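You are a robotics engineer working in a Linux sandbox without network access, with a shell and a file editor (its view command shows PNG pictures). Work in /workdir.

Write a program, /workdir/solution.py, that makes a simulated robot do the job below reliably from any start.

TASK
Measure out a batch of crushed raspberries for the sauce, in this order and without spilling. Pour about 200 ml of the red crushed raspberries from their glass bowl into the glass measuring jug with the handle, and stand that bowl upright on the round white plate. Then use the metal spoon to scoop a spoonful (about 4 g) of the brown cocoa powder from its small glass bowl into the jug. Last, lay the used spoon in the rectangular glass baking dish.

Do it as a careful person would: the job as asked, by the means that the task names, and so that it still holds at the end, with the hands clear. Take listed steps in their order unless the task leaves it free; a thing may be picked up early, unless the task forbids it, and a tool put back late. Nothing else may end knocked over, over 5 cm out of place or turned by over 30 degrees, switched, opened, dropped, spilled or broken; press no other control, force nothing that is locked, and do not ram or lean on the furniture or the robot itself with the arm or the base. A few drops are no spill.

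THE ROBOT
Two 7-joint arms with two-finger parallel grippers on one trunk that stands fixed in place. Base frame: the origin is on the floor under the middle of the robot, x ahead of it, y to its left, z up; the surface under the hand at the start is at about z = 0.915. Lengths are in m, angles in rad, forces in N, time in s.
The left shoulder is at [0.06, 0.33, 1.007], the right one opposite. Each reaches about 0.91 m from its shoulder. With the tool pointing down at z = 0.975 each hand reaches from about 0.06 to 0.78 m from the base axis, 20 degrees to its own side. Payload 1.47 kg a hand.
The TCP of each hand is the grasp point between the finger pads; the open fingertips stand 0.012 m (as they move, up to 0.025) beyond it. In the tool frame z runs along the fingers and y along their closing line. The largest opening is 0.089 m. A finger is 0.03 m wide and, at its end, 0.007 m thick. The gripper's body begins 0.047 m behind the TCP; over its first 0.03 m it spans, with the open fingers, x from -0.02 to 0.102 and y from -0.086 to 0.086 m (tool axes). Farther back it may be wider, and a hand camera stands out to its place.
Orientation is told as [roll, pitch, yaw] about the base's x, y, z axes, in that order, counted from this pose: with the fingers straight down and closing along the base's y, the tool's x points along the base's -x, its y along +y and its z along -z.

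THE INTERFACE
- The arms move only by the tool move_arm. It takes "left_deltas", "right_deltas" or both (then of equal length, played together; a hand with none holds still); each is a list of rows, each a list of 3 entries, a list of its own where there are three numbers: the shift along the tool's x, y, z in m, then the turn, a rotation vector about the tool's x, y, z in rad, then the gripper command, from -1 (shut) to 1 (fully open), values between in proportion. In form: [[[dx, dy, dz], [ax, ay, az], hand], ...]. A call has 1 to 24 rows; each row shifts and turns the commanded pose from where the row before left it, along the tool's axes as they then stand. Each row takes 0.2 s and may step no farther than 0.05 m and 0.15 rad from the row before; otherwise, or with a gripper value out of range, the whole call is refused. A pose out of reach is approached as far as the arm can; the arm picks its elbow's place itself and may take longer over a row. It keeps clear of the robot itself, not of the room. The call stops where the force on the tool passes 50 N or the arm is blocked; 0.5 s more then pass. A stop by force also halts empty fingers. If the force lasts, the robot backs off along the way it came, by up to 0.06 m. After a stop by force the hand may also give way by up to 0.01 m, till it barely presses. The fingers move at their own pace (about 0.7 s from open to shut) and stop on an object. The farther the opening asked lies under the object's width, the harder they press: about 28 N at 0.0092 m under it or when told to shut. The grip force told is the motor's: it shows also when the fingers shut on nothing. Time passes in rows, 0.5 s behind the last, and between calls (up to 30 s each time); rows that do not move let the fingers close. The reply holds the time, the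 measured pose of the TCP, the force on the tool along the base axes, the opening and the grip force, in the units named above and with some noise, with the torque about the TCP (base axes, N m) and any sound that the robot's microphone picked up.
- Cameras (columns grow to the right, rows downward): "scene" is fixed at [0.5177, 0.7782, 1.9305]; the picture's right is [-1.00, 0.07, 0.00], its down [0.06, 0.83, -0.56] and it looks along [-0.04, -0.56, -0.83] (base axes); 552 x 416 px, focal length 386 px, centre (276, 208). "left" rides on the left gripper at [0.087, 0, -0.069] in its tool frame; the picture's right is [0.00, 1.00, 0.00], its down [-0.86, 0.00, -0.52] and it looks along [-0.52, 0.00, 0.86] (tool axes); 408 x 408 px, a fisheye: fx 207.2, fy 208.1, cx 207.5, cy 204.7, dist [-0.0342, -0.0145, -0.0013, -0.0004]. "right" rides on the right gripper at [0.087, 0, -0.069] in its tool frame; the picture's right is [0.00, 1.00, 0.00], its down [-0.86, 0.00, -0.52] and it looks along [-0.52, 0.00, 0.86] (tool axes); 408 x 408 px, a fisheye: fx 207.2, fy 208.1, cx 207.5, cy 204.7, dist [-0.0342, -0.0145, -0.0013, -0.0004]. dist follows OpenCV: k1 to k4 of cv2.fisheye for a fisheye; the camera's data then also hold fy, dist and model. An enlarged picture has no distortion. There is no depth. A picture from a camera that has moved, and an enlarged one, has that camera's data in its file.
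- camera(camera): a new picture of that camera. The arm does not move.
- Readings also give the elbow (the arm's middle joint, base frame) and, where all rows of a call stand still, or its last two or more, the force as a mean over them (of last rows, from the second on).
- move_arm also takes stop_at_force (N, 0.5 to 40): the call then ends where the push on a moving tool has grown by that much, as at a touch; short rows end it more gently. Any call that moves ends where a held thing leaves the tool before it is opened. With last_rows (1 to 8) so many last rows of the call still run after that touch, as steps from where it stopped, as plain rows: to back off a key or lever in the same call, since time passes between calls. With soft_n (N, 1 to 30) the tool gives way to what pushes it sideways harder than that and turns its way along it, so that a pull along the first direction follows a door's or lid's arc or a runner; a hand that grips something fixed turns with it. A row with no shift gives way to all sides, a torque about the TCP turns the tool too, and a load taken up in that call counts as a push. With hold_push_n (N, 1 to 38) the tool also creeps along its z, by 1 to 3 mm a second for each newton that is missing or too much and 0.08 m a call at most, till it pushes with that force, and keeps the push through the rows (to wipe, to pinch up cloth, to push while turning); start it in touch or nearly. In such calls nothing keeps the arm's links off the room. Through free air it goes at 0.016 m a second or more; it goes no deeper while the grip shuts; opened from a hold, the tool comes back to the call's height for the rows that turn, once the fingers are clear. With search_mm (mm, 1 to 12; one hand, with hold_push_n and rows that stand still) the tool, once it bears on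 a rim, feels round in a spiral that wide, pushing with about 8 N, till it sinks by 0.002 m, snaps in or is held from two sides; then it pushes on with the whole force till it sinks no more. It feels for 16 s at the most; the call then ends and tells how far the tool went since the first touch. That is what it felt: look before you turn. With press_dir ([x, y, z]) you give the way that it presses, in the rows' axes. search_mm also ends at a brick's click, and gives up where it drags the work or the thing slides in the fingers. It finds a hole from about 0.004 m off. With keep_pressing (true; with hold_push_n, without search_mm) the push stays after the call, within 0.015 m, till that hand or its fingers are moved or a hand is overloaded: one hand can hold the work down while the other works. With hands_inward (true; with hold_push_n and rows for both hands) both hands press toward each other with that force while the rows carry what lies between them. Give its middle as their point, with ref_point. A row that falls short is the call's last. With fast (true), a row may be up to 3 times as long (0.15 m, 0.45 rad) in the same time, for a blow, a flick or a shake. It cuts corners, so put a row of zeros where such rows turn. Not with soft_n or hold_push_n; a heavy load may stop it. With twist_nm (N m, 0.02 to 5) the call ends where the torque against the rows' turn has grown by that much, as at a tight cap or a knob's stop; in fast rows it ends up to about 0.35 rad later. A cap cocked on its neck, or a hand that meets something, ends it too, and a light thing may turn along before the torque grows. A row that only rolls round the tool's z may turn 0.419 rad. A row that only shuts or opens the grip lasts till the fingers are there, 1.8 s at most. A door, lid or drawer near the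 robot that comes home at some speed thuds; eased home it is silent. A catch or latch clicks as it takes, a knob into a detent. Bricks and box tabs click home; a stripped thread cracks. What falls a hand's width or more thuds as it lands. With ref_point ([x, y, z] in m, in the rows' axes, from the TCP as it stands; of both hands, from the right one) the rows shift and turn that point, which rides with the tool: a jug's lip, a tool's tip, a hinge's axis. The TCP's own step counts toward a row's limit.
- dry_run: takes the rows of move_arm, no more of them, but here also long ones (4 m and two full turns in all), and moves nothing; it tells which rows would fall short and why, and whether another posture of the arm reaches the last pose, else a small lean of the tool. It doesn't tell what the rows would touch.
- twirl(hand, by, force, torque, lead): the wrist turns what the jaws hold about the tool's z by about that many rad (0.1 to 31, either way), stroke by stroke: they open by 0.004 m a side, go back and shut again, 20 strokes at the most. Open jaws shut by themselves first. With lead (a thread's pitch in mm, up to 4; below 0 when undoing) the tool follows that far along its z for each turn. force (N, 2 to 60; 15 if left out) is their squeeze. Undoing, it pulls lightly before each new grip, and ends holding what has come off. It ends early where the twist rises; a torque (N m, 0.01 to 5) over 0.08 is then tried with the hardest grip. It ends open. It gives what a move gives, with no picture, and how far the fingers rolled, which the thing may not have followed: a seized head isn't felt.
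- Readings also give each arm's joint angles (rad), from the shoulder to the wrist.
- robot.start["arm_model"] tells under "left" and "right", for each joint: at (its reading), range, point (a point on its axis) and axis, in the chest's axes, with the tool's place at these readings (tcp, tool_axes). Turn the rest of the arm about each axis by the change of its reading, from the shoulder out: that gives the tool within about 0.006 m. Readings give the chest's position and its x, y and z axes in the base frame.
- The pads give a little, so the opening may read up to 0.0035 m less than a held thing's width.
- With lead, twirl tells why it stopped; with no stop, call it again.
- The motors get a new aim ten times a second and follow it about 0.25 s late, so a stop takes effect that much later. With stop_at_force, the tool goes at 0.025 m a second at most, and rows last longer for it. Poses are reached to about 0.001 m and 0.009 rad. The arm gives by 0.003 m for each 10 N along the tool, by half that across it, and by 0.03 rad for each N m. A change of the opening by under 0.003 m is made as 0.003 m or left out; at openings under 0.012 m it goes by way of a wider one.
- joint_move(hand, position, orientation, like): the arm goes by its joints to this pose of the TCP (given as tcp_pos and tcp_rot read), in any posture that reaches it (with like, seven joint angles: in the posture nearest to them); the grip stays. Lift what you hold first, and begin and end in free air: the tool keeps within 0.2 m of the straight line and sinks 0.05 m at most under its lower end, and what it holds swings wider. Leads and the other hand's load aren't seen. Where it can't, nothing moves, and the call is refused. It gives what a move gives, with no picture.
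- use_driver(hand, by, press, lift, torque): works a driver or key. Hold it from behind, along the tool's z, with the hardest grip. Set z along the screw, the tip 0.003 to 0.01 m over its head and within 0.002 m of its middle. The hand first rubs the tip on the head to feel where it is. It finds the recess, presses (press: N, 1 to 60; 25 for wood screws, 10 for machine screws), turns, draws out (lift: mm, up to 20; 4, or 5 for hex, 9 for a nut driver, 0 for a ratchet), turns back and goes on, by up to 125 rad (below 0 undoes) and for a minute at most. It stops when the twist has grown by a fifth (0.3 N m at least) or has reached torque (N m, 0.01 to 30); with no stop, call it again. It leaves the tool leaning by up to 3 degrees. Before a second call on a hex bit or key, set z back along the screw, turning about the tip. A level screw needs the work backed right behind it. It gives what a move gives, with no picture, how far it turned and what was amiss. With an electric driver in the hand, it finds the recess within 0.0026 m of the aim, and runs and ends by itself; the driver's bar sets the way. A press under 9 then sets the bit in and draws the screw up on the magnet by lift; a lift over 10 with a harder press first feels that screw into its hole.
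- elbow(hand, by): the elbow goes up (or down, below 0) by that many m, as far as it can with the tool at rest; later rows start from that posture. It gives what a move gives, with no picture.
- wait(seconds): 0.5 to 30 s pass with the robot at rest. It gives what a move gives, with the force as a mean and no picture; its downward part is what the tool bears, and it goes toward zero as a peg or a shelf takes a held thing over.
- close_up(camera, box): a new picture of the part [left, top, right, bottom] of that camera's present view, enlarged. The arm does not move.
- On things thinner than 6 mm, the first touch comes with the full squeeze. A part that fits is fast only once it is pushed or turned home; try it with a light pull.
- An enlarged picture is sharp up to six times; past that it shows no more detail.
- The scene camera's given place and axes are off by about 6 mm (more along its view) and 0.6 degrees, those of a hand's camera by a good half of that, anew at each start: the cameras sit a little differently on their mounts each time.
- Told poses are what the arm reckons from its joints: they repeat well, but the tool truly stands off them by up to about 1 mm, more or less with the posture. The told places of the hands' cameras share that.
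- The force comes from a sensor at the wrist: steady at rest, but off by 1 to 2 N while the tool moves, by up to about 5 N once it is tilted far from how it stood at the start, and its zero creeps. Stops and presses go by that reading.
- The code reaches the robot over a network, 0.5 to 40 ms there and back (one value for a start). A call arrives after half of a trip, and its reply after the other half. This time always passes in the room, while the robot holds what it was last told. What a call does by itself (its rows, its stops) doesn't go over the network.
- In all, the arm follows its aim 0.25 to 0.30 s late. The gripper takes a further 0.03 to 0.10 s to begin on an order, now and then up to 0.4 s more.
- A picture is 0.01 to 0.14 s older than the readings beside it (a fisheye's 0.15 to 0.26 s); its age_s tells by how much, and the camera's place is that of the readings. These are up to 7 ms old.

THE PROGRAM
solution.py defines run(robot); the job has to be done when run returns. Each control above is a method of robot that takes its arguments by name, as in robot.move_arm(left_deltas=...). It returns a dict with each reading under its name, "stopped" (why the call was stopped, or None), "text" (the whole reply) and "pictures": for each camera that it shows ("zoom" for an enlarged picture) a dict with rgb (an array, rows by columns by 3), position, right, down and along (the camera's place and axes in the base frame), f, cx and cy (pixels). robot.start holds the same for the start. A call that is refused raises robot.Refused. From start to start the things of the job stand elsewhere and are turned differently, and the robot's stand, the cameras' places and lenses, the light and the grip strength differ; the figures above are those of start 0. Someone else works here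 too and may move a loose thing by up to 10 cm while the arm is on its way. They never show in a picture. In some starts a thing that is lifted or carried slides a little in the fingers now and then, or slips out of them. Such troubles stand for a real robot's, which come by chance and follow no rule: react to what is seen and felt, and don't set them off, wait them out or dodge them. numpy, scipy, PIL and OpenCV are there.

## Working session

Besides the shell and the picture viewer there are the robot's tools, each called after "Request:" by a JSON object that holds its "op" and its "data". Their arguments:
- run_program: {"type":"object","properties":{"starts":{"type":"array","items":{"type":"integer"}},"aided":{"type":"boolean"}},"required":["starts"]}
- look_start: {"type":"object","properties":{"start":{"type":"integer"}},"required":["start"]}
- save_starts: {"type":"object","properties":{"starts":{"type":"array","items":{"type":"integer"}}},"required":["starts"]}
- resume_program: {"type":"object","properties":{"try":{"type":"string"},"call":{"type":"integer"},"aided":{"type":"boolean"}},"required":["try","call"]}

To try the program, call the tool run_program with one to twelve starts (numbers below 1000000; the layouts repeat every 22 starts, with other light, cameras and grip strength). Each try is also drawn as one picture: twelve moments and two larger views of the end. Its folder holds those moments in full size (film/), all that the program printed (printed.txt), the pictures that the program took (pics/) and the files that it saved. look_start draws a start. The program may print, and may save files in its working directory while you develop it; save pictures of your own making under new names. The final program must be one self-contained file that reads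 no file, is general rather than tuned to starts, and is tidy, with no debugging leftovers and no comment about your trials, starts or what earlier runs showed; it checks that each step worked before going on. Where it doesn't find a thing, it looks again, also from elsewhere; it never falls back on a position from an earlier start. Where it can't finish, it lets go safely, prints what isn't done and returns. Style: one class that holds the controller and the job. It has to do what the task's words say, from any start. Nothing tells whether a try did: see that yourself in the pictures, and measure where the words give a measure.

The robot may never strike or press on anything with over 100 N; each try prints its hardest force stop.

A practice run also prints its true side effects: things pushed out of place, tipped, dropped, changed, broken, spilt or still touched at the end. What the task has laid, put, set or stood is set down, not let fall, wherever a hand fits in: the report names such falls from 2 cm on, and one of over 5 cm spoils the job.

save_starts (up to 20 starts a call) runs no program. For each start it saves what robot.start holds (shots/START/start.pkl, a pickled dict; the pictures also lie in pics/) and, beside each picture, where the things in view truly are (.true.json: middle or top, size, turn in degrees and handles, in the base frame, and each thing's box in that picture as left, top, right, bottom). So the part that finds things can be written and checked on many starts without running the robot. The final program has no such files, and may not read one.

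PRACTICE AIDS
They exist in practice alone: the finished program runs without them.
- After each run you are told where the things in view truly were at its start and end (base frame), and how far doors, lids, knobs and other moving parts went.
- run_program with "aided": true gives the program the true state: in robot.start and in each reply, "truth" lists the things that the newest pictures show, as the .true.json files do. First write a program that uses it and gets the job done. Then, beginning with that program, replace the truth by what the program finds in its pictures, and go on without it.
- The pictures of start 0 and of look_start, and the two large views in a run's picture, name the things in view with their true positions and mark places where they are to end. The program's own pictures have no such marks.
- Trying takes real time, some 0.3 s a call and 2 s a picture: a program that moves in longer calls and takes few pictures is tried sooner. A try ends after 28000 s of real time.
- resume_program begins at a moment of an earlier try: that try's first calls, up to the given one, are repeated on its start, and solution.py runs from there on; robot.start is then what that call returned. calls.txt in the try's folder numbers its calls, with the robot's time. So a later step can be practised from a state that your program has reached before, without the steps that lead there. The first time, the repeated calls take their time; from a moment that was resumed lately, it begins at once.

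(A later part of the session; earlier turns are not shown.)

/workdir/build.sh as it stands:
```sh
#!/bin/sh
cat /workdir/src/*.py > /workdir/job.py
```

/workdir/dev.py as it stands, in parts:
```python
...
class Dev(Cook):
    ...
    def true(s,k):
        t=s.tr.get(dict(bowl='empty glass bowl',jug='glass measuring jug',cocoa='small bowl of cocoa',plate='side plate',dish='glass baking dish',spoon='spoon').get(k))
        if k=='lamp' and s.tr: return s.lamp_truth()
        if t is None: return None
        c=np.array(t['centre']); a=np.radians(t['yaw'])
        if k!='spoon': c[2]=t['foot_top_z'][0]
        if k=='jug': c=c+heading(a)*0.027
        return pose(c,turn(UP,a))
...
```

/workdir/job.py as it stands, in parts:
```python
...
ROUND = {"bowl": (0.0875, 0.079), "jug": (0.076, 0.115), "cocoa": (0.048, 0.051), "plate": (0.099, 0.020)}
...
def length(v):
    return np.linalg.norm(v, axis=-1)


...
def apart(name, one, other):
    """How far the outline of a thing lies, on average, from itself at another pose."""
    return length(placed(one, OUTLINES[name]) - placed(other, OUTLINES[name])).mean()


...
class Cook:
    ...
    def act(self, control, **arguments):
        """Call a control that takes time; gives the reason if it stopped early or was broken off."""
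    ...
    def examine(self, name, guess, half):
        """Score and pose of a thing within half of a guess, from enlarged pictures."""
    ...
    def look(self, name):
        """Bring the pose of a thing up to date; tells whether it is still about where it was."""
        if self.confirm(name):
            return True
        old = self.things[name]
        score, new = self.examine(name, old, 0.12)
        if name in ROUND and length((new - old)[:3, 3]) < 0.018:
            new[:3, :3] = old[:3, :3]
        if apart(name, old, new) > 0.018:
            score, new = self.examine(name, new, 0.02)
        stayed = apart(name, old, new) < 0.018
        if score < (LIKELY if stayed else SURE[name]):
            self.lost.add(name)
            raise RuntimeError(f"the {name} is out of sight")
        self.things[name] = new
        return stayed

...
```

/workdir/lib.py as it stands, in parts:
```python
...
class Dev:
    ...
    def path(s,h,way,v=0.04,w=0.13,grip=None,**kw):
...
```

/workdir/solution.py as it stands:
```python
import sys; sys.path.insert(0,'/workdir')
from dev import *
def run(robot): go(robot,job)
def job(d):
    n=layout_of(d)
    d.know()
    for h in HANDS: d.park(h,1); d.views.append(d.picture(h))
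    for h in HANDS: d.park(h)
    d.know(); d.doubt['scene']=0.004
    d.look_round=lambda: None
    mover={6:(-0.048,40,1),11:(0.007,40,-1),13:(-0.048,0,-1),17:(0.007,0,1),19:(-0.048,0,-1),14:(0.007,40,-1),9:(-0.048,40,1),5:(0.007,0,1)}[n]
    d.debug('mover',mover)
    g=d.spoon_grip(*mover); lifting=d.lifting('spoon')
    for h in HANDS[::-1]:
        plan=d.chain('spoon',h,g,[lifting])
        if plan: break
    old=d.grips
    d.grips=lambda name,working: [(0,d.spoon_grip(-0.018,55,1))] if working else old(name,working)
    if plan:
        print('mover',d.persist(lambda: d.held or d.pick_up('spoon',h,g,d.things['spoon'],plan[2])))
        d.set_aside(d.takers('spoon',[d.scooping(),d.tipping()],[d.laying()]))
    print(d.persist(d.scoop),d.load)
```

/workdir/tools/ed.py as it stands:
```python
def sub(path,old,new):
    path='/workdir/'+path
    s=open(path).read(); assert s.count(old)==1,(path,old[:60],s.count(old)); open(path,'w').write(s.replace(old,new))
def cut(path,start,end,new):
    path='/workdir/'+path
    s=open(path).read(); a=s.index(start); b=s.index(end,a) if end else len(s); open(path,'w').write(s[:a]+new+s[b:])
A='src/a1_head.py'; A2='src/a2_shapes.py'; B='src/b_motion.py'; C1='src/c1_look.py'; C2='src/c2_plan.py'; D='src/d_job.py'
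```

Request:
{"op": "run_program", "data": {"starts": [358,363,365,369,393,388,383,379], "aided": true}}

```text
start 358: the program ran to its end; ended at 195 s after 117 calls; force stops 0; side effects: dessert spoon is still touched; something was spilt; picture: runs/039_start358/film.png
truly, at the start (base frame, m): empty glass bowl middle [0.55, 0.05, 0.955], turned 90.0 degrees; glass measuring jug middle [0.53, -0.177, 0.972], turned 90.0 degrees; side plate middle [0.885, -0.006, 0.925], turned -6.0 degrees; spoon middle [0.531, -0.486, 0.924], turned 176.0 degrees; small bowl of cocoa middle [0.701, -0.149, 0.94], turned -2.0 degrees; glass baking dish middle [0.64, 0.285, 0.941], turned -179.0 degrees
truly, at the end (base frame, m): empty glass bowl middle [0.55, 0.05, 0.955], turned 90.0 degrees; glass measuring jug middle [0.53, -0.177, 0.972], turned 90.0 degrees; side plate middle [0.885, -0.006, 0.925], turned -6.0 degrees; spoon middle [0.684, -0.209, 1.059], turned 75.0 degrees; small bowl of cocoa middle [0.701, -0.149, 0.94], turned -2.0 degrees; glass baking dish middle [0.64, 0.285, 0.941], turned -179.0 degrees; dish cloth middle [0.873, -0.288, 0.918], its own corners [[0.984, -0.402, 0.92], [0.989, -0.184, 0.918], [0.769, -0.178, 0.918], [0.764, -0.396, 0.918]], 100% lying open; rechargeable work lamp middle [0.825, -0.513, 1.146], turned 90.0 degrees; work lamp button middle [0.895, -0.535, 0.935], slid to -0.0 (shut 0.0, open 0.002)
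truly, parts that move: bowl drawer slides from 0 (shut) to 390 (open) mm: 0 at the start, 0 to 0 on the way, 0 at the end; work lamp button slides from 0 (shut) to 2 (open) mm: -0 at the start, -0 to -0 on the way, -0 at the end
None 3.481565225

start 363: the program ran to its end; ended at 100 s after 59 calls; force stops 0; side effects: spilled 4 ml or g; dessert spoon is still touched; something was spilt; picture: runs/039_start363/film.png
truly, at the start (base frame, m): empty glass bowl middle [0.582, 0.059, 0.955], turned -106.0 degrees; glass measuring jug middle [0.53, -0.177, 0.972], turned 90.0 degrees; side plate middle [0.905, -0.021, 0.925], turned 143.0 degrees; spoon middle [0.591, -0.357, 0.924], turned 173.0 degrees; small bowl of cocoa middle [0.689, -0.204, 0.94], turned -73.0 degrees; glass baking dish middle [0.588, 0.409, 0.941], turned 97.0 degrees
truly, at the end (base frame, m): empty glass bowl middle [0.582, 0.059, 0.955], turned -106.0 degrees; glass measuring jug middle [0.53, -0.177, 0.972], turned 90.0 degrees; side plate middle [0.905, -0.021, 0.925], turned 143.0 degrees; spoon middle [0.657, -0.258, 1.058], turned 60.0 degrees; small bowl of cocoa middle [0.689, -0.204, 0.94], turned -73.0 degrees; glass baking dish middle [0.588, 0.409, 0.941], turned 97.0 degrees; dish cloth middle [0.873, -0.288, 0.918], its own corners [[0.984, -0.402, 0.92], [0.989, -0.184, 0.918], [0.769, -0.178, 0.918], [0.764, -0.396, 0.918]], 100% lying open; bowl drawer middle [0.594, -0.305, 0.778], slid to 0.0 (shut 0.0, open 0.39); rechargeable work lamp middle [0.825, -0.513, 1.146], turned 90.0 degrees; work lamp button middle [0.895, -0.535, 0.935], slid to -0.0 (shut 0.0, open 0.002)
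truly, parts that move: bowl drawer slides from 0 (shut) to 390 (open) mm: 0 at the start, 0 to 0 on the way, 0 at the end; work lamp button slides from 0 (shut) to 2 (open) mm: -0 at the start, -0 to -0 on the way, -0 at the end
None 4.511644100000001

start 365: the program ran to its end; ended at 107 s after 65 calls; force stops 0; side effects: spilled 4 ml or g; dessert spoon is still touched; something was spilt; picture: runs/039_start365/film.png
truly, at the start (base frame, m): empty glass bowl middle [0.542, 0.082, 0.955], turned 162.0 degrees; glass measuring jug middle [0.487, -0.135, 0.972], turned -179.0 degrees; side plate middle [0.77, 0.09, 0.925], turned 90.0 degrees; spoon middle [0.519, -0.318, 0.924], turned -173.0 degrees; small bowl of cocoa middle [0.68, -0.161, 0.94], turned 30.0 degrees; glass baking dish middle [0.594, 0.373, 0.941], turned -165.0 degrees
truly, at the end (base frame, m): empty glass bowl middle [0.542, 0.082, 0.955], turned 162.0 degrees; glass measuring jug middle [0.487, -0.135, 0.972], turned -179.0 degrees; side plate middle [0.77, 0.09, 0.925], turned 90.0 degrees; spoon middle [0.649, -0.214, 1.058], turned 61.0 degrees; small bowl of cocoa middle [0.68, -0.161, 0.94], turned 30.0 degrees; glass baking dish middle [0.594, 0.373, 0.941], turned -165.0 degrees; dish cloth middle [0.873, -0.238, 0.918], its own corners [[0.984, -0.352, 0.92], [0.989, -0.134, 0.918], [0.769, -0.128, 0.918], [0.764, -0.346, 0.918]], 100% lying open; bowl drawer middle [0.594, -0.255, 0.778], slid to 0.0 (shut 0.0, open 0.39); rechargeable work lamp middle [0.825, -0.463, 1.146], turned 90.0 degrees; work lamp button middle [0.895, -0.485, 0.935], slid to -0.0 (shut 0.0, open 0.002)
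truly, parts that move: bowl drawer slides from 0 (shut) to 390 (open) mm: 0 at the start, 0 to 0 on the way, 0 at the end; work lamp button slides from 0 (shut) to 2 (open) mm: -0 at the start, -0 to -0 on the way, -0 at the end
mover None
None 3.745178056250001

start 369: the program ran to its end; ended at 104 s after 61 calls; force stops 0; side effects: spilled 4 ml or g; dessert spoon is still touched; something was spilt; picture: runs/039_start369/film.png
truly, at the start (base frame, m): empty glass bowl middle [0.554, 0.027, 0.955], turned 85.0 degrees; glass measuring jug middle [0.48, -0.227, 0.972], turned 90.0 degrees; side plate middle [0.858, -0.052, 0.925], turned 76.0 degrees; spoon middle [0.464, -0.396, 0.924], turned -161.0 degrees; small bowl of cocoa middle [0.65, -0.23, 0.94], turned 180.0 degrees; glass baking dish middle [0.643, 0.298, 0.941], turned -173.0 degrees
truly, at the end (base frame, m): empty glass bowl middle [0.554, 0.027, 0.955], turned 85.0 degrees; glass measuring jug middle [0.48, -0.227, 0.972], turned 90.0 degrees; side plate middle [0.858, -0.052, 0.925], turned 76.0 degrees; spoon middle [0.633, -0.291, 1.056], turned 75.0 degrees; small bowl of cocoa middle [0.65, -0.23, 0.94], turned 180.0 degrees; glass baking dish middle [0.643, 0.298, 0.941], turned -173.0 degrees; dish cloth middle [0.823, -0.338, 0.918], its own corners [[0.934, -0.452, 0.92], [0.939, -0.235, 0.918], [0.719, -0.228, 0.918], [0.714, -0.446, 0.918]], 100% lying open; rechargeable work lamp middle [0.775, -0.564, 1.146], turned 90.0 degrees; bowl drawer middle [0.544, -0.355, 0.778], slid to 0.0 (shut 0.0, open 0.39); work lamp button middle [0.845, -0.585, 0.935], slid to -0.0 (shut 0.0, open 0.002)
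truly, parts that move: bowl drawer slides from 0 (shut) to 390 (open) mm: 0 at the start, 0 to 0 on the way, 0 at the end; work lamp button slides from 0 (shut) to 2 (open) mm: -0 at the start, -0 to -0 on the way, -0 at the end
mover None
None 4.511644100000001

start 393: the program ran to its end; ended at 106 s after 65 calls; force stops 0; side effects: spilled 4 ml or g; dessert spoon is still touched; something was spilt; picture: runs/039_start393/film.png
truly, at the start (base frame, m): empty glass bowl middle [0.61, 0.074, 0.955], turned 7.0 degrees; glass measuring jug middle [0.497, -0.134, 0.972], turned -9.0 degrees; side plate middle [0.897, 0.005, 0.925], turned 165.0 degrees; spoon middle [0.597, -0.384, 0.924], turned 22.0 degrees; small bowl of cocoa middle [0.7, -0.13, 0.94], turned 180.0 degrees; glass baking dish middle [0.618, 0.348, 0.941], turned -8.0 degrees
truly, at the end (base frame, m): empty glass bowl middle [0.61, 0.074, 0.955], turned 7.0 degrees; glass measuring jug middle [0.497, -0.134, 0.972], turned -9.0 degrees; side plate middle [0.897, 0.005, 0.925], turned 165.0 degrees; spoon middle [0.683, -0.187, 1.057], turned 75.0 degrees; small bowl of cocoa middle [0.7, -0.13, 0.94], turned 180.0 degrees; glass baking dish middle [0.618, 0.348, 0.941], turned -8.0 degrees; dish cloth middle [0.873, -0.238, 0.918], its own corners [[0.984, -0.352, 0.92], [0.989, -0.135, 0.918], [0.769, -0.128, 0.918], [0.764, -0.346, 0.918]], 100% lying open; rechargeable work lamp middle [0.825, -0.464, 1.146], turned 90.0 degrees; bowl drawer middle [0.594, -0.255, 0.778], slid to 0.0 (shut 0.0, open 0.39); work lamp button middle [0.895, -0.485, 0.935], slid to -0.0 (shut 0.0, open 0.002)
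truly, parts that move: bowl drawer slides from 0 (shut) to 390 (open) mm: 0 at the start, 0 to 0 on the way, 0 at the end; work lamp button slides from 0 (shut) to 2 (open) mm: -0 at the start, -0 to -0 on the way, -0 at the end
mover None
None 4.672180625000001

start 388: the program ran to its end; ended at 134 s after 69 calls; force stops 0; side effects: spilled 4 ml or g; dessert spoon is still touched; something was spilt; picture: runs/039_start388/film.png
truly, at the start (base frame, m): empty glass bowl middle [0.55, 0.1, 0.955], turned 90.0 degrees; glass measuring jug middle [0.53, -0.127, 0.972], turned 90.0 degrees; side plate middle [0.873, 0.065, 0.925], turned 106.0 degrees; spoon middle [0.466, -0.412, 0.924], turned 85.0 degrees; small bowl of cocoa middle [0.671, -0.116, 0.94], turned 87.0 degrees; glass baking dish middle [0.603, 0.37, 0.941], turned -7.0 degrees
truly, at the end (base frame, m): empty glass bowl middle [0.55, 0.1, 0.955], turned 90.0 degrees; glass measuring jug middle [0.53, -0.127, 0.972], turned 90.0 degrees; side plate middle [0.873, 0.065, 0.925], turned 106.0 degrees; spoon middle [0.653, -0.055, 1.057], turned -75.0 degrees; small bowl of cocoa middle [0.67, -0.115, 0.94], turned 84.0 degrees; glass baking dish middle [0.603, 0.37, 0.941], turned -7.0 degrees; dish cloth middle [0.873, -0.238, 0.918], its own corners [[0.984, -0.352, 0.92], [0.989, -0.134, 0.918], [0.769, -0.128, 0.918], [0.764, -0.346, 0.918]], 100% lying open
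truly, parts that move: bowl drawer slides from 0 (shut) to 390 (open) mm: 0 at the start, 0 to 0 on the way, 0 at the end; work lamp button slides from 0 (shut) to 2 (open) mm: -0 at the start, -0 to -0 on the way, -0 at the end
mover None
None 4.795533225

start 383: the program ran to its end; ended at 201 s after 126 calls; force stops 0; side effects: spilled 3 ml or g; dessert spoon is still touched; something was spilt; picture: runs/039_start383/film.png
truly, at the start (base frame, m): empty glass bowl middle [0.55, 0.05, 0.955], turned 90.0 degrees; glass measuring jug middle [0.509, -0.163, 0.972], turned -15.0 degrees; side plate middle [0.841, 0.04, 0.925], turned 71.0 degrees; spoon middle [0.576, -0.549, 0.924], turned 26.0 degrees; small bowl of cocoa middle [0.7, -0.18, 0.94], turned 180.0 degrees; glass baking dish middle [0.6, 0.3, 0.941], turned 180.0 degrees
truly, at the end (base frame, m): empty glass bowl middle [0.55, 0.05, 0.955], turned 90.0 degrees; glass measuring jug middle [0.509, -0.163, 0.972], turned -15.0 degrees; side plate middle [0.841, 0.04, 0.925], turned 71.0 degrees; spoon middle [0.681, -0.242, 1.059], turned 75.0 degrees; small bowl of cocoa middle [0.701, -0.181, 0.94], turned 177.0 degrees; glass baking dish middle [0.6, 0.3, 0.941], turned 180.0 degrees; dish cloth middle [0.873, -0.288, 0.918], its own corners [[0.984, -0.402, 0.92], [0.989, -0.185, 0.918], [0.769, -0.178, 0.918], [0.764, -0.396, 0.918]], 100% lying open; rechargeable work lamp middle [0.825, -0.514, 1.146], turned 90.0 degrees; work lamp button middle [0.895, -0.535, 0.935], slid to -0.0 (shut 0.0, open 0.002)
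truly, parts that move: bowl drawer slides from 0 (shut) to 390 (open) mm: 0 at the start, 0 to 0 on the way, 0 at the end; work lamp button slides from 0 (shut) to 2 (open) mm: -0 at the start, -0 to -0 on the way, -0 at the end
mover None
None 3.4269975562500004

start 379: the program ran to its end; ended at 114 s after 65 calls; force stops 0; side effects: spilled 4 ml or g; dessert spoon is still touched; something was spilt; picture: runs/039_start379/film.png
truly, at the start (base frame, m): empty glass bowl middle [0.45, 0.019, 0.955], turned 7.0 degrees; glass measuring jug middle [0.534, -0.229, 0.972], turned -10.0 degrees; side plate middle [0.856, -0.019, 0.925], turned 54.0 degrees; spoon middle [0.441, -0.442, 0.924], turned -125.0 degrees; small bowl of cocoa middle [0.647, -0.392, 0.94], turned 10.0 degrees; glass baking dish middle [0.54, 0.294, 0.941], turned -2.0 degrees
truly, at the end (base frame, m): empty glass bowl middle [0.45, 0.019, 0.955], turned 7.0 degrees; glass measuring jug middle [0.534, -0.229, 0.972], turned -10.0 degrees; side plate middle [0.856, -0.019, 0.925], turned 54.0 degrees; spoon middle [0.603, -0.434, 1.057], turned 45.0 degrees; small bowl of cocoa middle [0.647, -0.392, 0.94], turned 10.0 degrees; glass baking dish middle [0.54, 0.294, 0.941], turned -2.0 degrees; rechargeable work lamp middle [0.775, -0.563, 1.146], turned 90.0 degrees; dish cloth middle [0.823, -0.338, 0.918], its own corners [[0.934, -0.452, 0.92], [0.939, -0.234, 0.918], [0.719, -0.228, 0.918], [0.714, -0.446, 0.918]], 100% lying open; bowl drawer middle [0.544, -0.355, 0.778], slid to 0.0 (shut 0.0, open 0.39); work lamp button middle [0.845, -0.585, 0.935], slid to -0.0 (shut 0.0, open 0.002)
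truly, parts that move: bowl drawer slides from 0 (shut) to 390 (open) mm: 0 at the start, 0 to 0 on the way, 0 at the end; work lamp button slides from 0 (shut) to 2 (open) mm: -0 at the start, -0 to -0 on the way, -0 at the end
mover None
None 3.5709178062499998
```

```bash
cd /workdir; for n in 358 383; do echo == $n; cut -c1-150 runs/039_start$n/debug.txt | grep -v "STOP\|way \|spots"; done; for n in 365 369 393 388 379; do echo == $n; grep "mover\|picked\|in hand\|TROUBLE\|spoonful\|put done" runs/039_start$n/debug.txt | cut -c1-130 | head -9; done
```

```text
== 358
[37] mover (-0.048, 40, 1)
[37] STEP scoop wall 69
[37] takers [(6.4, 'right', [0.82, 0.0, -0.57], 2)] 0.5s
[37] pick spoon right tool z [-0.64  0.   -0.77] x [-0.77  0.    0.64] yaw 176.0
[42]   confirm spoon True spoon:[1, 3, 0]y1
[43]   confirm spoon True spoon:[4, 2, 0]y1
[50] TROUBLE RuntimeError('the spoon slipped out of the fingers')
[50] RECOVER RuntimeError('the spoon slipped out of the fingers')
[104]   examine spoon 0.025 1.06 spoon:[1, -4, 0]y5 shift 2.0
[104] takers [(6.4, 'right', [0.82, 0.0, -0.57], 2)] 0.5s
[104] pick spoon right tool z [-0.64  0.   -0.77] x [-0.77  0.    0.64] yaw -178.0
[112]   confirm spoon True spoon:[0, 3, 0]y1
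[114]   confirm spoon True spoon:[4, 3, 0]y1
[122]   picked spoon 0.0091 27.5 err=[ 3.1 -0.2  0. ] tilt est 0.0 true 5
[122] takers [(6.4, 'right', [0.82, 0.0, -0.57], 2)] 0.5s
[122] bring None
[122]   in hand spoon err=[ 3.1 -0.2  0. ] tilt est 0.0 true 5 turned [0. 0. 0.] slid [0. 0. 0.] w 0.0091
[125]   in hand spoon err=[1.3 3.3 0. ] tilt est 0.0 true 4 turned [0. 0. 0.] slid [0. 0. 0.] w 0.0091
[125] put spoon [ 0.5463 -0.4317  0.924 ] -135.0
[133]   confirm spoon True spoon:[-6, 11, 0]y-1
[135]   put done spoon:[-6, 11, 0]y-1
[135] takers [(6.4, 'right', [0.82, 0.0, -0.57], 2)] 0.5s
[135] pick spoon right tool z [ 0.82  0.   -0.57] x [0.57 0.   0.82] yaw -135.0
[149]   confirm spoon True spoon:[-2, -1, 0]y-0
[150]   confirm spoon True spoon:[-1, -2, 0]y-0
[158]   picked spoon 0.0091 27.8 err=[-2.8 -1.   0. ] tilt est 0.0 true 0
[158] bring cocoa
[158]   in hand spoon err=[-1.  -0.4 -0.1] tilt est 0.9 true 0 turned [-0.  1.  0.] slid [ 2. -1.  1.] w 0.0091
[171]   confirm cocoa True cocoa:[-1, 2, 0]
[171]   in hand spoon err=[-0.6  2.5 -2.4] tilt est 41.7 true 43 turned [-0.  1.  0.] slid [-1. -1.  1.] w 0.0091
[180]   in hand spoon err=[ 0.3  3.7 -0.7] tilt est 1.7 true 2 turned [ 0. -1. -0.] slid [-3. -1.  0.] w 0.0091
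[180]   spoonful 6.59 depth -0.002 cocoa 0.0
[195]   in hand spoon err=[ 0.6  4.3 -1.5] tilt est 0.9 true 1 turned [ 0.  0. -0.] slid [-3. -1.  0.] w 0.0091
[195]   spoonful 3.48 depth -0.0062 cocoa 0.0
[195] END wall 490 cpu 8
== 383
[38] mover (-0.048, 40, 1)
[38] STEP <lambda> wall 61
[38] pick spoon right tool z [ 0.64  0.   -0.77] x [0.77 0.   0.64] yaw 26.0
[42]   confirm spoon True spoon:[2, 4, 0]y0
[43]   confirm spoon False spoon:[-48, -26, 0]y0
[43]   examine spoon 0.12 1.38 spoon:[-3, 1, 0]y0 shift 54.0
[43]   examine spoon 0.02 0.44 spoon:[-10, -2, 0]y1 shift 25.0
[43] TROUBLE RuntimeError('the spoon is out of sight')
[43] RECOVER RuntimeError('the spoon is out of sight')
[70]   travel right True [ 0.71  0.03 -0.08 -0.06 -0.37  0.44  0.33]
[94]   examine spoon 0.025 1.93 spoon:[4, 2, 0]y-2 shift 2.0
[94] pick spoon right tool z [ 0.64  0.   -0.77] x [0.77 0.   0.64] yaw 24.0
[101]   confirm spoon True spoon:[2, 5, 0]y0
[102]   confirm spoon True spoon:[1, 4, 0]y0
[110]   picked spoon 0.0109 27.6 err=[1.9 1.6 0. ] tilt est 0.0 true 0
[110] takers [(6.4, 'right', [0.82, 0.0, -0.57], 2)] 0.5s
[110] bring None
[110]   in hand spoon err=[1.  2.3 0.1] tilt est 0.8 true 0 turned [-0.  1.  1.] slid [ 1. -2.  1.] w 0.0109
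[113]   in hand spoon err=[1.2 2.8 1.2] tilt est 4.2 true 1 turned [4. 1. 1.] slid [ 1. -3.  0.] w 0.0109
[113] put spoon [ 0.65   -0.3943  0.924 ] 45.0
[121]   confirm spoon False spoon:[1, 2, 0]y1
[121]   examine spoon 0.12 1.48 spoon:[2, 3, 0]y2 shift 1.0
[124]   put done spoon:[2, 3, 0]y2
[124] STEP scoop wall 337
[124] takers [(6.4, 'right', [0.82, 0.0, -0.57], 2)] 0.5s
[124] pick spoon right tool z [ 0.82  0.   -0.57] x [0.57 0.   0.82] yaw 46.0
[131]   confirm spoon True spoon:[1, 4, 0]y0
[133]   confirm spoon True spoon:[0, 3, 0]y0
[140]   picked spoon 0.0092 27.7 err=[ 1.3  1.7 -0. ] tilt est 0.0 true 0
[140] bring cocoa
[140]   in hand spoon err=[0.3 3.1 0.1] tilt est 4.0 true 0 turned [4. 1. 0.] slid [-0. -3.  0.] w 0.0092
[146]   confirm cocoa True cocoa:[-2, 2, 0]
[146]   in hand spoon err=[-0.6  3.  -1.5] tilt est 42.1 true 43 turned [1. 1. 0.] slid [-1. -2.  1.] w 0.0092
[155]   in hand spoon err=[-0.1  4.6 -1.5] tilt est 0.9 true 2 turned [ 1. -0. -0.] slid [-2. -2.  1.] w 0.0092
[155]   spoonful 5.87 depth -0.002 cocoa 0.0
[170]   in hand spoon err=[-0.1  4.4 -1.1] tilt est 0.4 true 1 turned [ 1.  0. -0.] slid [-2. -2.  1.] w 0.0092
[170]   spoonful 3.06 depth -0.005 cocoa 0.0
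[186]   in hand spoon err=[-0.1  4.3 -1.2] tilt est 0.3 true 2 turned [ 1.  0. -0.] slid [-2. -2.  1.] w 0.0092
[186]   spoonful 2.35 depth -0.0035 cocoa 0.0
[201]   in hand spoon err=[ 0.5  4.9 -1.9] tilt est 0.5 true 2 turned [ 1.  1. -0.] slid [-2. -2.  1.] w 0.0092
[201]   spoonful 3.43 depth -0.0009 cocoa 0.0
[201] END wall 621 cpu 8
== 365
[42] mover (-0.048, 0, -1)
[57]   picked spoon 0.0125 27.3 err=[-0.1 -1.   1. ] tilt est 0.0 true 3
[57]   in hand spoon err=[-0.1 -1.   1. ] tilt est 0.0 true 3 turned [0. 0. 0.] slid [0. 0. 0.] w 0.0125
[60]   in hand spoon err=[-1.6 -0.9 -8.1] tilt est 8.6 true 2 turned [ 0. -9. -0.] slid [-3. -1. -2.] w 0.0125
[76]   put done spoon:[-2, -3, 0]y-0
[90]   picked spoon 0.0092 28.2 err=[0.4 1.  0. ] tilt est 0.0 true 1
[90]   in hand spoon err=[-0.1 -0.4 -0.5] tilt est 0.3 true 1 turned [-0.  0.  0.] slid [ 0. -1.  1.] w 0.0092
[96]   in hand spoon err=[ 0.3 -1.4 -1.5] tilt est 42.1 true 42 turned [-0.  0.  1.] slid [ 2. -0.  2.] w 0.0092
[107]   in hand spoon err=[ 1.3 -0.1 -1.3] tilt est 0.9 true 1 turned [-0. -1. -0.] slid [-0.  1.  2.] w 0.0092
== 369
[39] mover (0.007, 0, 1)
[58]   picked spoon 0.0066 27.5 err=[5.6 1.9 1. ] tilt est 0.0 true 2
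[58]   in hand spoon err=[-0.8  0.4  1.3] tilt est 0.5 true 2 turned [ 0. -0. -0.] slid [-7.  1. -0.] w 0.0066
[65]   in hand spoon err=[2.6 1.3 0.3] tilt est 2.0 true 2 turned [ 1.  1. -0.] slid [-8. -2. -1.] w 0.0066
[77]   put done spoon:[1, 2, 0]y0
[91]   picked spoon 0.009 27.6 err=[7.4 0.2 1. ] tilt est 0.0 true 0
[91]   in hand spoon err=[3.6 1.4 0.7] tilt est 1.4 true 0 turned [-0.  1.  0.] slid [ 4. -2.  1.] w 0.009
[94]   in hand spoon err=[ 0.6  1.7 -2.2] tilt est 42.1 true 44 turned [-0.  1.  1.] slid [ 3. -1.  1.] w 0.009
[104]   in hand spoon err=[1.4 3.8 0.3] tilt est 1.2 true 1 turned [ 0.  0. -0.] slid [2. 0. 1.] w 0.009
== 393
[37] mover (-0.048, 0, -1)
[55]   picked spoon 0.0125 25.0 err=[1.3 0.3 1. ] tilt est 0.0 true 1
[55]   in hand spoon err=[ 0.5  0.8 -5.3] tilt est 6.6 true 1 turned [ 0. -7. -0.] slid [-2. -0. -1.] w 0.0125
[57]   in hand spoon err=[ 0.9  0.3 -6. ] tilt est 0.0 true 7 turned [ 0. -7. -0.] slid [-2. -0. -1.] w 0.0125
[75]   put done spoon:[3, 1, 0]y-1
[89]   picked spoon 0.0088 25.1 err=[6.1 1.6 0. ] tilt est 0.0 true 0
[89]   in hand spoon err=[ 1.9  1.8 -0.6] tilt est 1.0 true 0 turned [-0.  1.  0.] slid [ 4. -1.  1.] w 0.0088
[96]   in hand spoon err=[-1.   1.2 -2.9] tilt est 41.5 true 43 turned [-0.  2.  1.] slid [ 4. -2.  1.] w 0.0088
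[106]   in hand spoon err=[ 0.2  2.9 -0.3] tilt est 1.5 true 2 turned [-0.  0.  0.] slid [ 1. -2.  1.] w 0.0088
== 388
[32] mover (0.007, 40, -1)
[52]   picked spoon 0.0072 28.6 err=[-0.4  2.1 -0. ] tilt est 0.0 true 6
[52]   in hand spoon err=[ 0.6  2.1 -0. ] tilt est 0.0 true 6 turned [0. 0. 0.] slid [0. 0. 0.] w 0.0072
[62]   in hand spoon err=[ 0.3 -1.3  0. ] tilt est 0.0 true 6 turned [0. 0. 0.] slid [0. 0. 0.] w 0.0072
[74]   put done spoon:[0, -4, 0]y0
[97]   picked spoon 0.0088 27.8 err=[-0.  -4.2  0. ] tilt est 0.0 true 0
[97]   in hand spoon err=[-1.5 -1.2 -1. ] tilt est 0.1 true 0 turned [-0.  0.  0.] slid [ 3. -1.  1.] w 0.0088
[110]   in hand spoon err=[-0.5 -0.2  0.6] tilt est 41.3 true 42 turned [-0.  1.  0.] slid [ 3. -2.  2.] w 0.0088
[119]   in hand spoon err=[-0.5 -2.2  0.7] tilt est 1.0 true 1 turned [-0. -0.  0.] slid [ 1. -2.  2.] w 0.0088
== 379
[39] mover (0.007, 0, 1)
[56]   picked spoon 0.0068 25.0 err=[3.5 3.8 0. ] tilt est 0.0 true 2
[56]   in hand spoon err=[ 0.3 -1.3 -0.2] tilt est 5.5 true 2 turned [5. 1. 1.] slid [-6. -2. -0.] w 0.0068
[60]   in hand spoon err=[3.  0.1 0.4] tilt est 0.3 true 4 turned [5. 0. 1.] slid [-6. -3.  1.] w 0.0068
[73]   put done spoon:[4, -1, 0]y-0
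[94]   picked spoon 0.0088 24.9 err=[ 4.  -3.3 -0. ] tilt est 0.0 true 0
[94]   in hand spoon err=[ 3.4 -1.1 -0.2] tilt est 1.5 true 0 turned [1. 1. 0.] slid [ 2. -2.  1.] w 0.0088
[104]   in hand spoon err=[ 1.3  1.8 -2.8] tilt est 43.6 true 46 turned [ 1. -0. -0.] slid [ 2. -1.  1.] w 0.0088
[114]   in hand spoon err=[ 3.2  2.7 -1.1] tilt est 0.3 true 5 turned [ 1. -1. -1.] slid [1. 0. 1.] w 0.0088
```

```bash
cd /workdir/tools; python3 - <<'E'
from ed import *
cut(C1,'''        old = self.things[name]
        score, new = self.examine(name, old, 0.12)''','''        stayed =''','''        old = new = self.things[name]
        for half in (0.12, 0.06, 0.06):
            guess = new
            score, new = self.examine(name, guess, half)
            if name in ROUND and length((new - guess)[:3, 3]) < 0.018:
                new[:3, :3] = guess[:3, :3]
            if apart(name, guess, new) < 0.018:
                break
            self.act("wait", seconds=0.5)
''')
E
cd ..; ./build.sh; ls shots | tr '\n' ' '; python3 - <<'E'
import pickle,json,cv2,numpy as np,os
ims=[]
for n in (21,43,65):
    if not os.path.exists(f'shots/{n}'): continue
    s=pickle.load(open(f'shots/{n}/start.pkl','rb'))
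    print(n,{k:s[k] for k in s if k.startswith('left_')})
    print([t for t in json.load(open(f'shots/{n}/pics/000_scene.true.json'))['things'] if 'dish' in t['name'] and 'glass' in t['name']])
    ims.append(np.hstack([cv2.resize(s['pictures'][c]['rgb'][...,::-1],(552 if c=='scene' else 416,416)) for c in ('scene','left','right')]))
cv2.imwrite('view/a.png',np.vstack(ims))
E
```

```text
0 1 10 109 11 12 13 14 15 16 17 18 19 2 20 21 22 23 24 25 26 27 28 29 3 30 31 32 33 34 35 36 37 38 39 4 40 41 42 43 5 54 6 65 7 76 8 87 9 21 {'left_tcp_pos': [0.2982, 0.2879, 0.9571], 'left_tcp_rot': [0.014, -0.124, 3.052], 'left_force': [0.0, 0.0, -9.2], 'left_torque': [-0.12, 1.57, 0.0], 'left_gripper_width': 0.0912, 'left_gripper_force': 19.5, 'left_joint angles': [0.07, -0.71, 0.072, 2.651, 0.068, 1.323, 0.012], 'left_elbow': [-0.0911, 0.337, 1.263]}
[{'name': 'glass baking dish', 'centre': [0.395, 0.297, 1.07], 'size': [0.39, 0.24, 0.052], 'yaw': 0.0, 'tilt': 47, 'foot_top_z': [0.903, 1.236], 'handles': [[0.504, 0.299, 1.219], [0.253, 0.298, 0.952]], 'box': [158, 43, 241, 163]}]
43 {'left_tcp_pos': [0.2985, 0.288, 0.9573], 'left_tcp_rot': [0.013, -0.122, 3.051], 'left_force': [0.0, 0.0, -9.2], 'left_torque': [-0.12, 1.57, 0.0], 'left_gripper_width': 0.0911, 'left_gripper_force': 19.2, 'left_joint angles': [0.07, -0.712, 0.072, 2.651, 0.066, 1.323, 0.01], 'left_elbow': [-0.0921, 0.3369, 1.263]}
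[{'name': 'glass baking dish', 'centre': [0.395, 0.297, 1.07], 'size': [0.39, 0.24, 0.052], 'yaw': 0.0, 'tilt': 47, 'foot_top_z': [0.903, 1.236], 'handles': [[0.504, 0.299, 1.219], [0.253, 0.298, 0.952]], 'box': [176, 43, 255, 146]}]
65 {'left_tcp_pos': [0.2985, 0.2884, 0.9572], 'left_tcp_rot': [0.016, -0.124, 3.053], 'left_force': [0.0, 0.0, -9.2], 'left_torque': [-0.12, 1.57, 0.0], 'left_gripper_width': 0.0914, 'left_gripper_force': 19.9, 'left_joint angles': [0.07, -0.71, 0.07, 2.649, 0.066, 1.323, 0.01], 'left_elbow': [-0.091, 0.337, 1.2631]}
[{'name': 'glass baking dish', 'centre': [0.395, 0.297, 1.07], 'size': [0.39, 0.24, 0.052], 'yaw': 0.0, 'tilt': 47, 'foot_top_z': [0.903, 1.236], 'handles': [[0.504, 0.299, 1.219], [0.253, 0.298, 0.952]], 'box': [180, 47, 257, 150]}]
```

View /workdir/view/a.png

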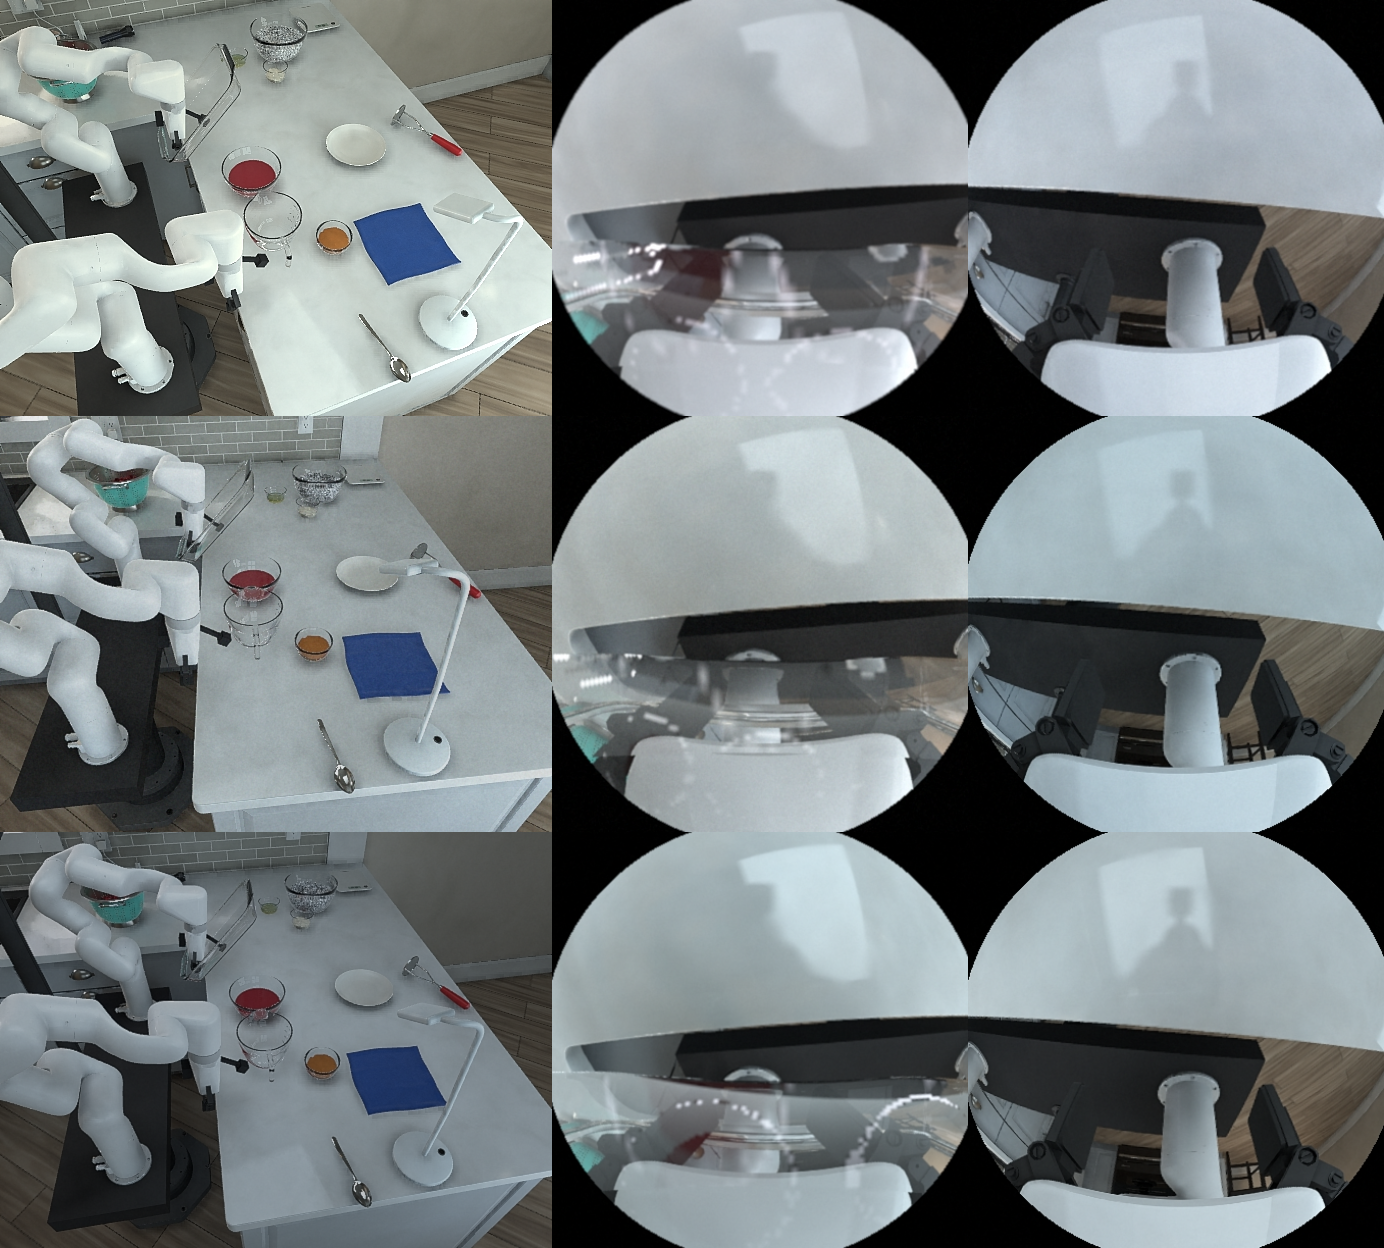

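```bash
cd /workdir; cp job.py solution.py; rm -rf old/src_040; cp -r src old/src_040; python3 -c "import solution"; python3 -m pyflakes solution.py 2>/dev/null
```

```text
(no output)
```

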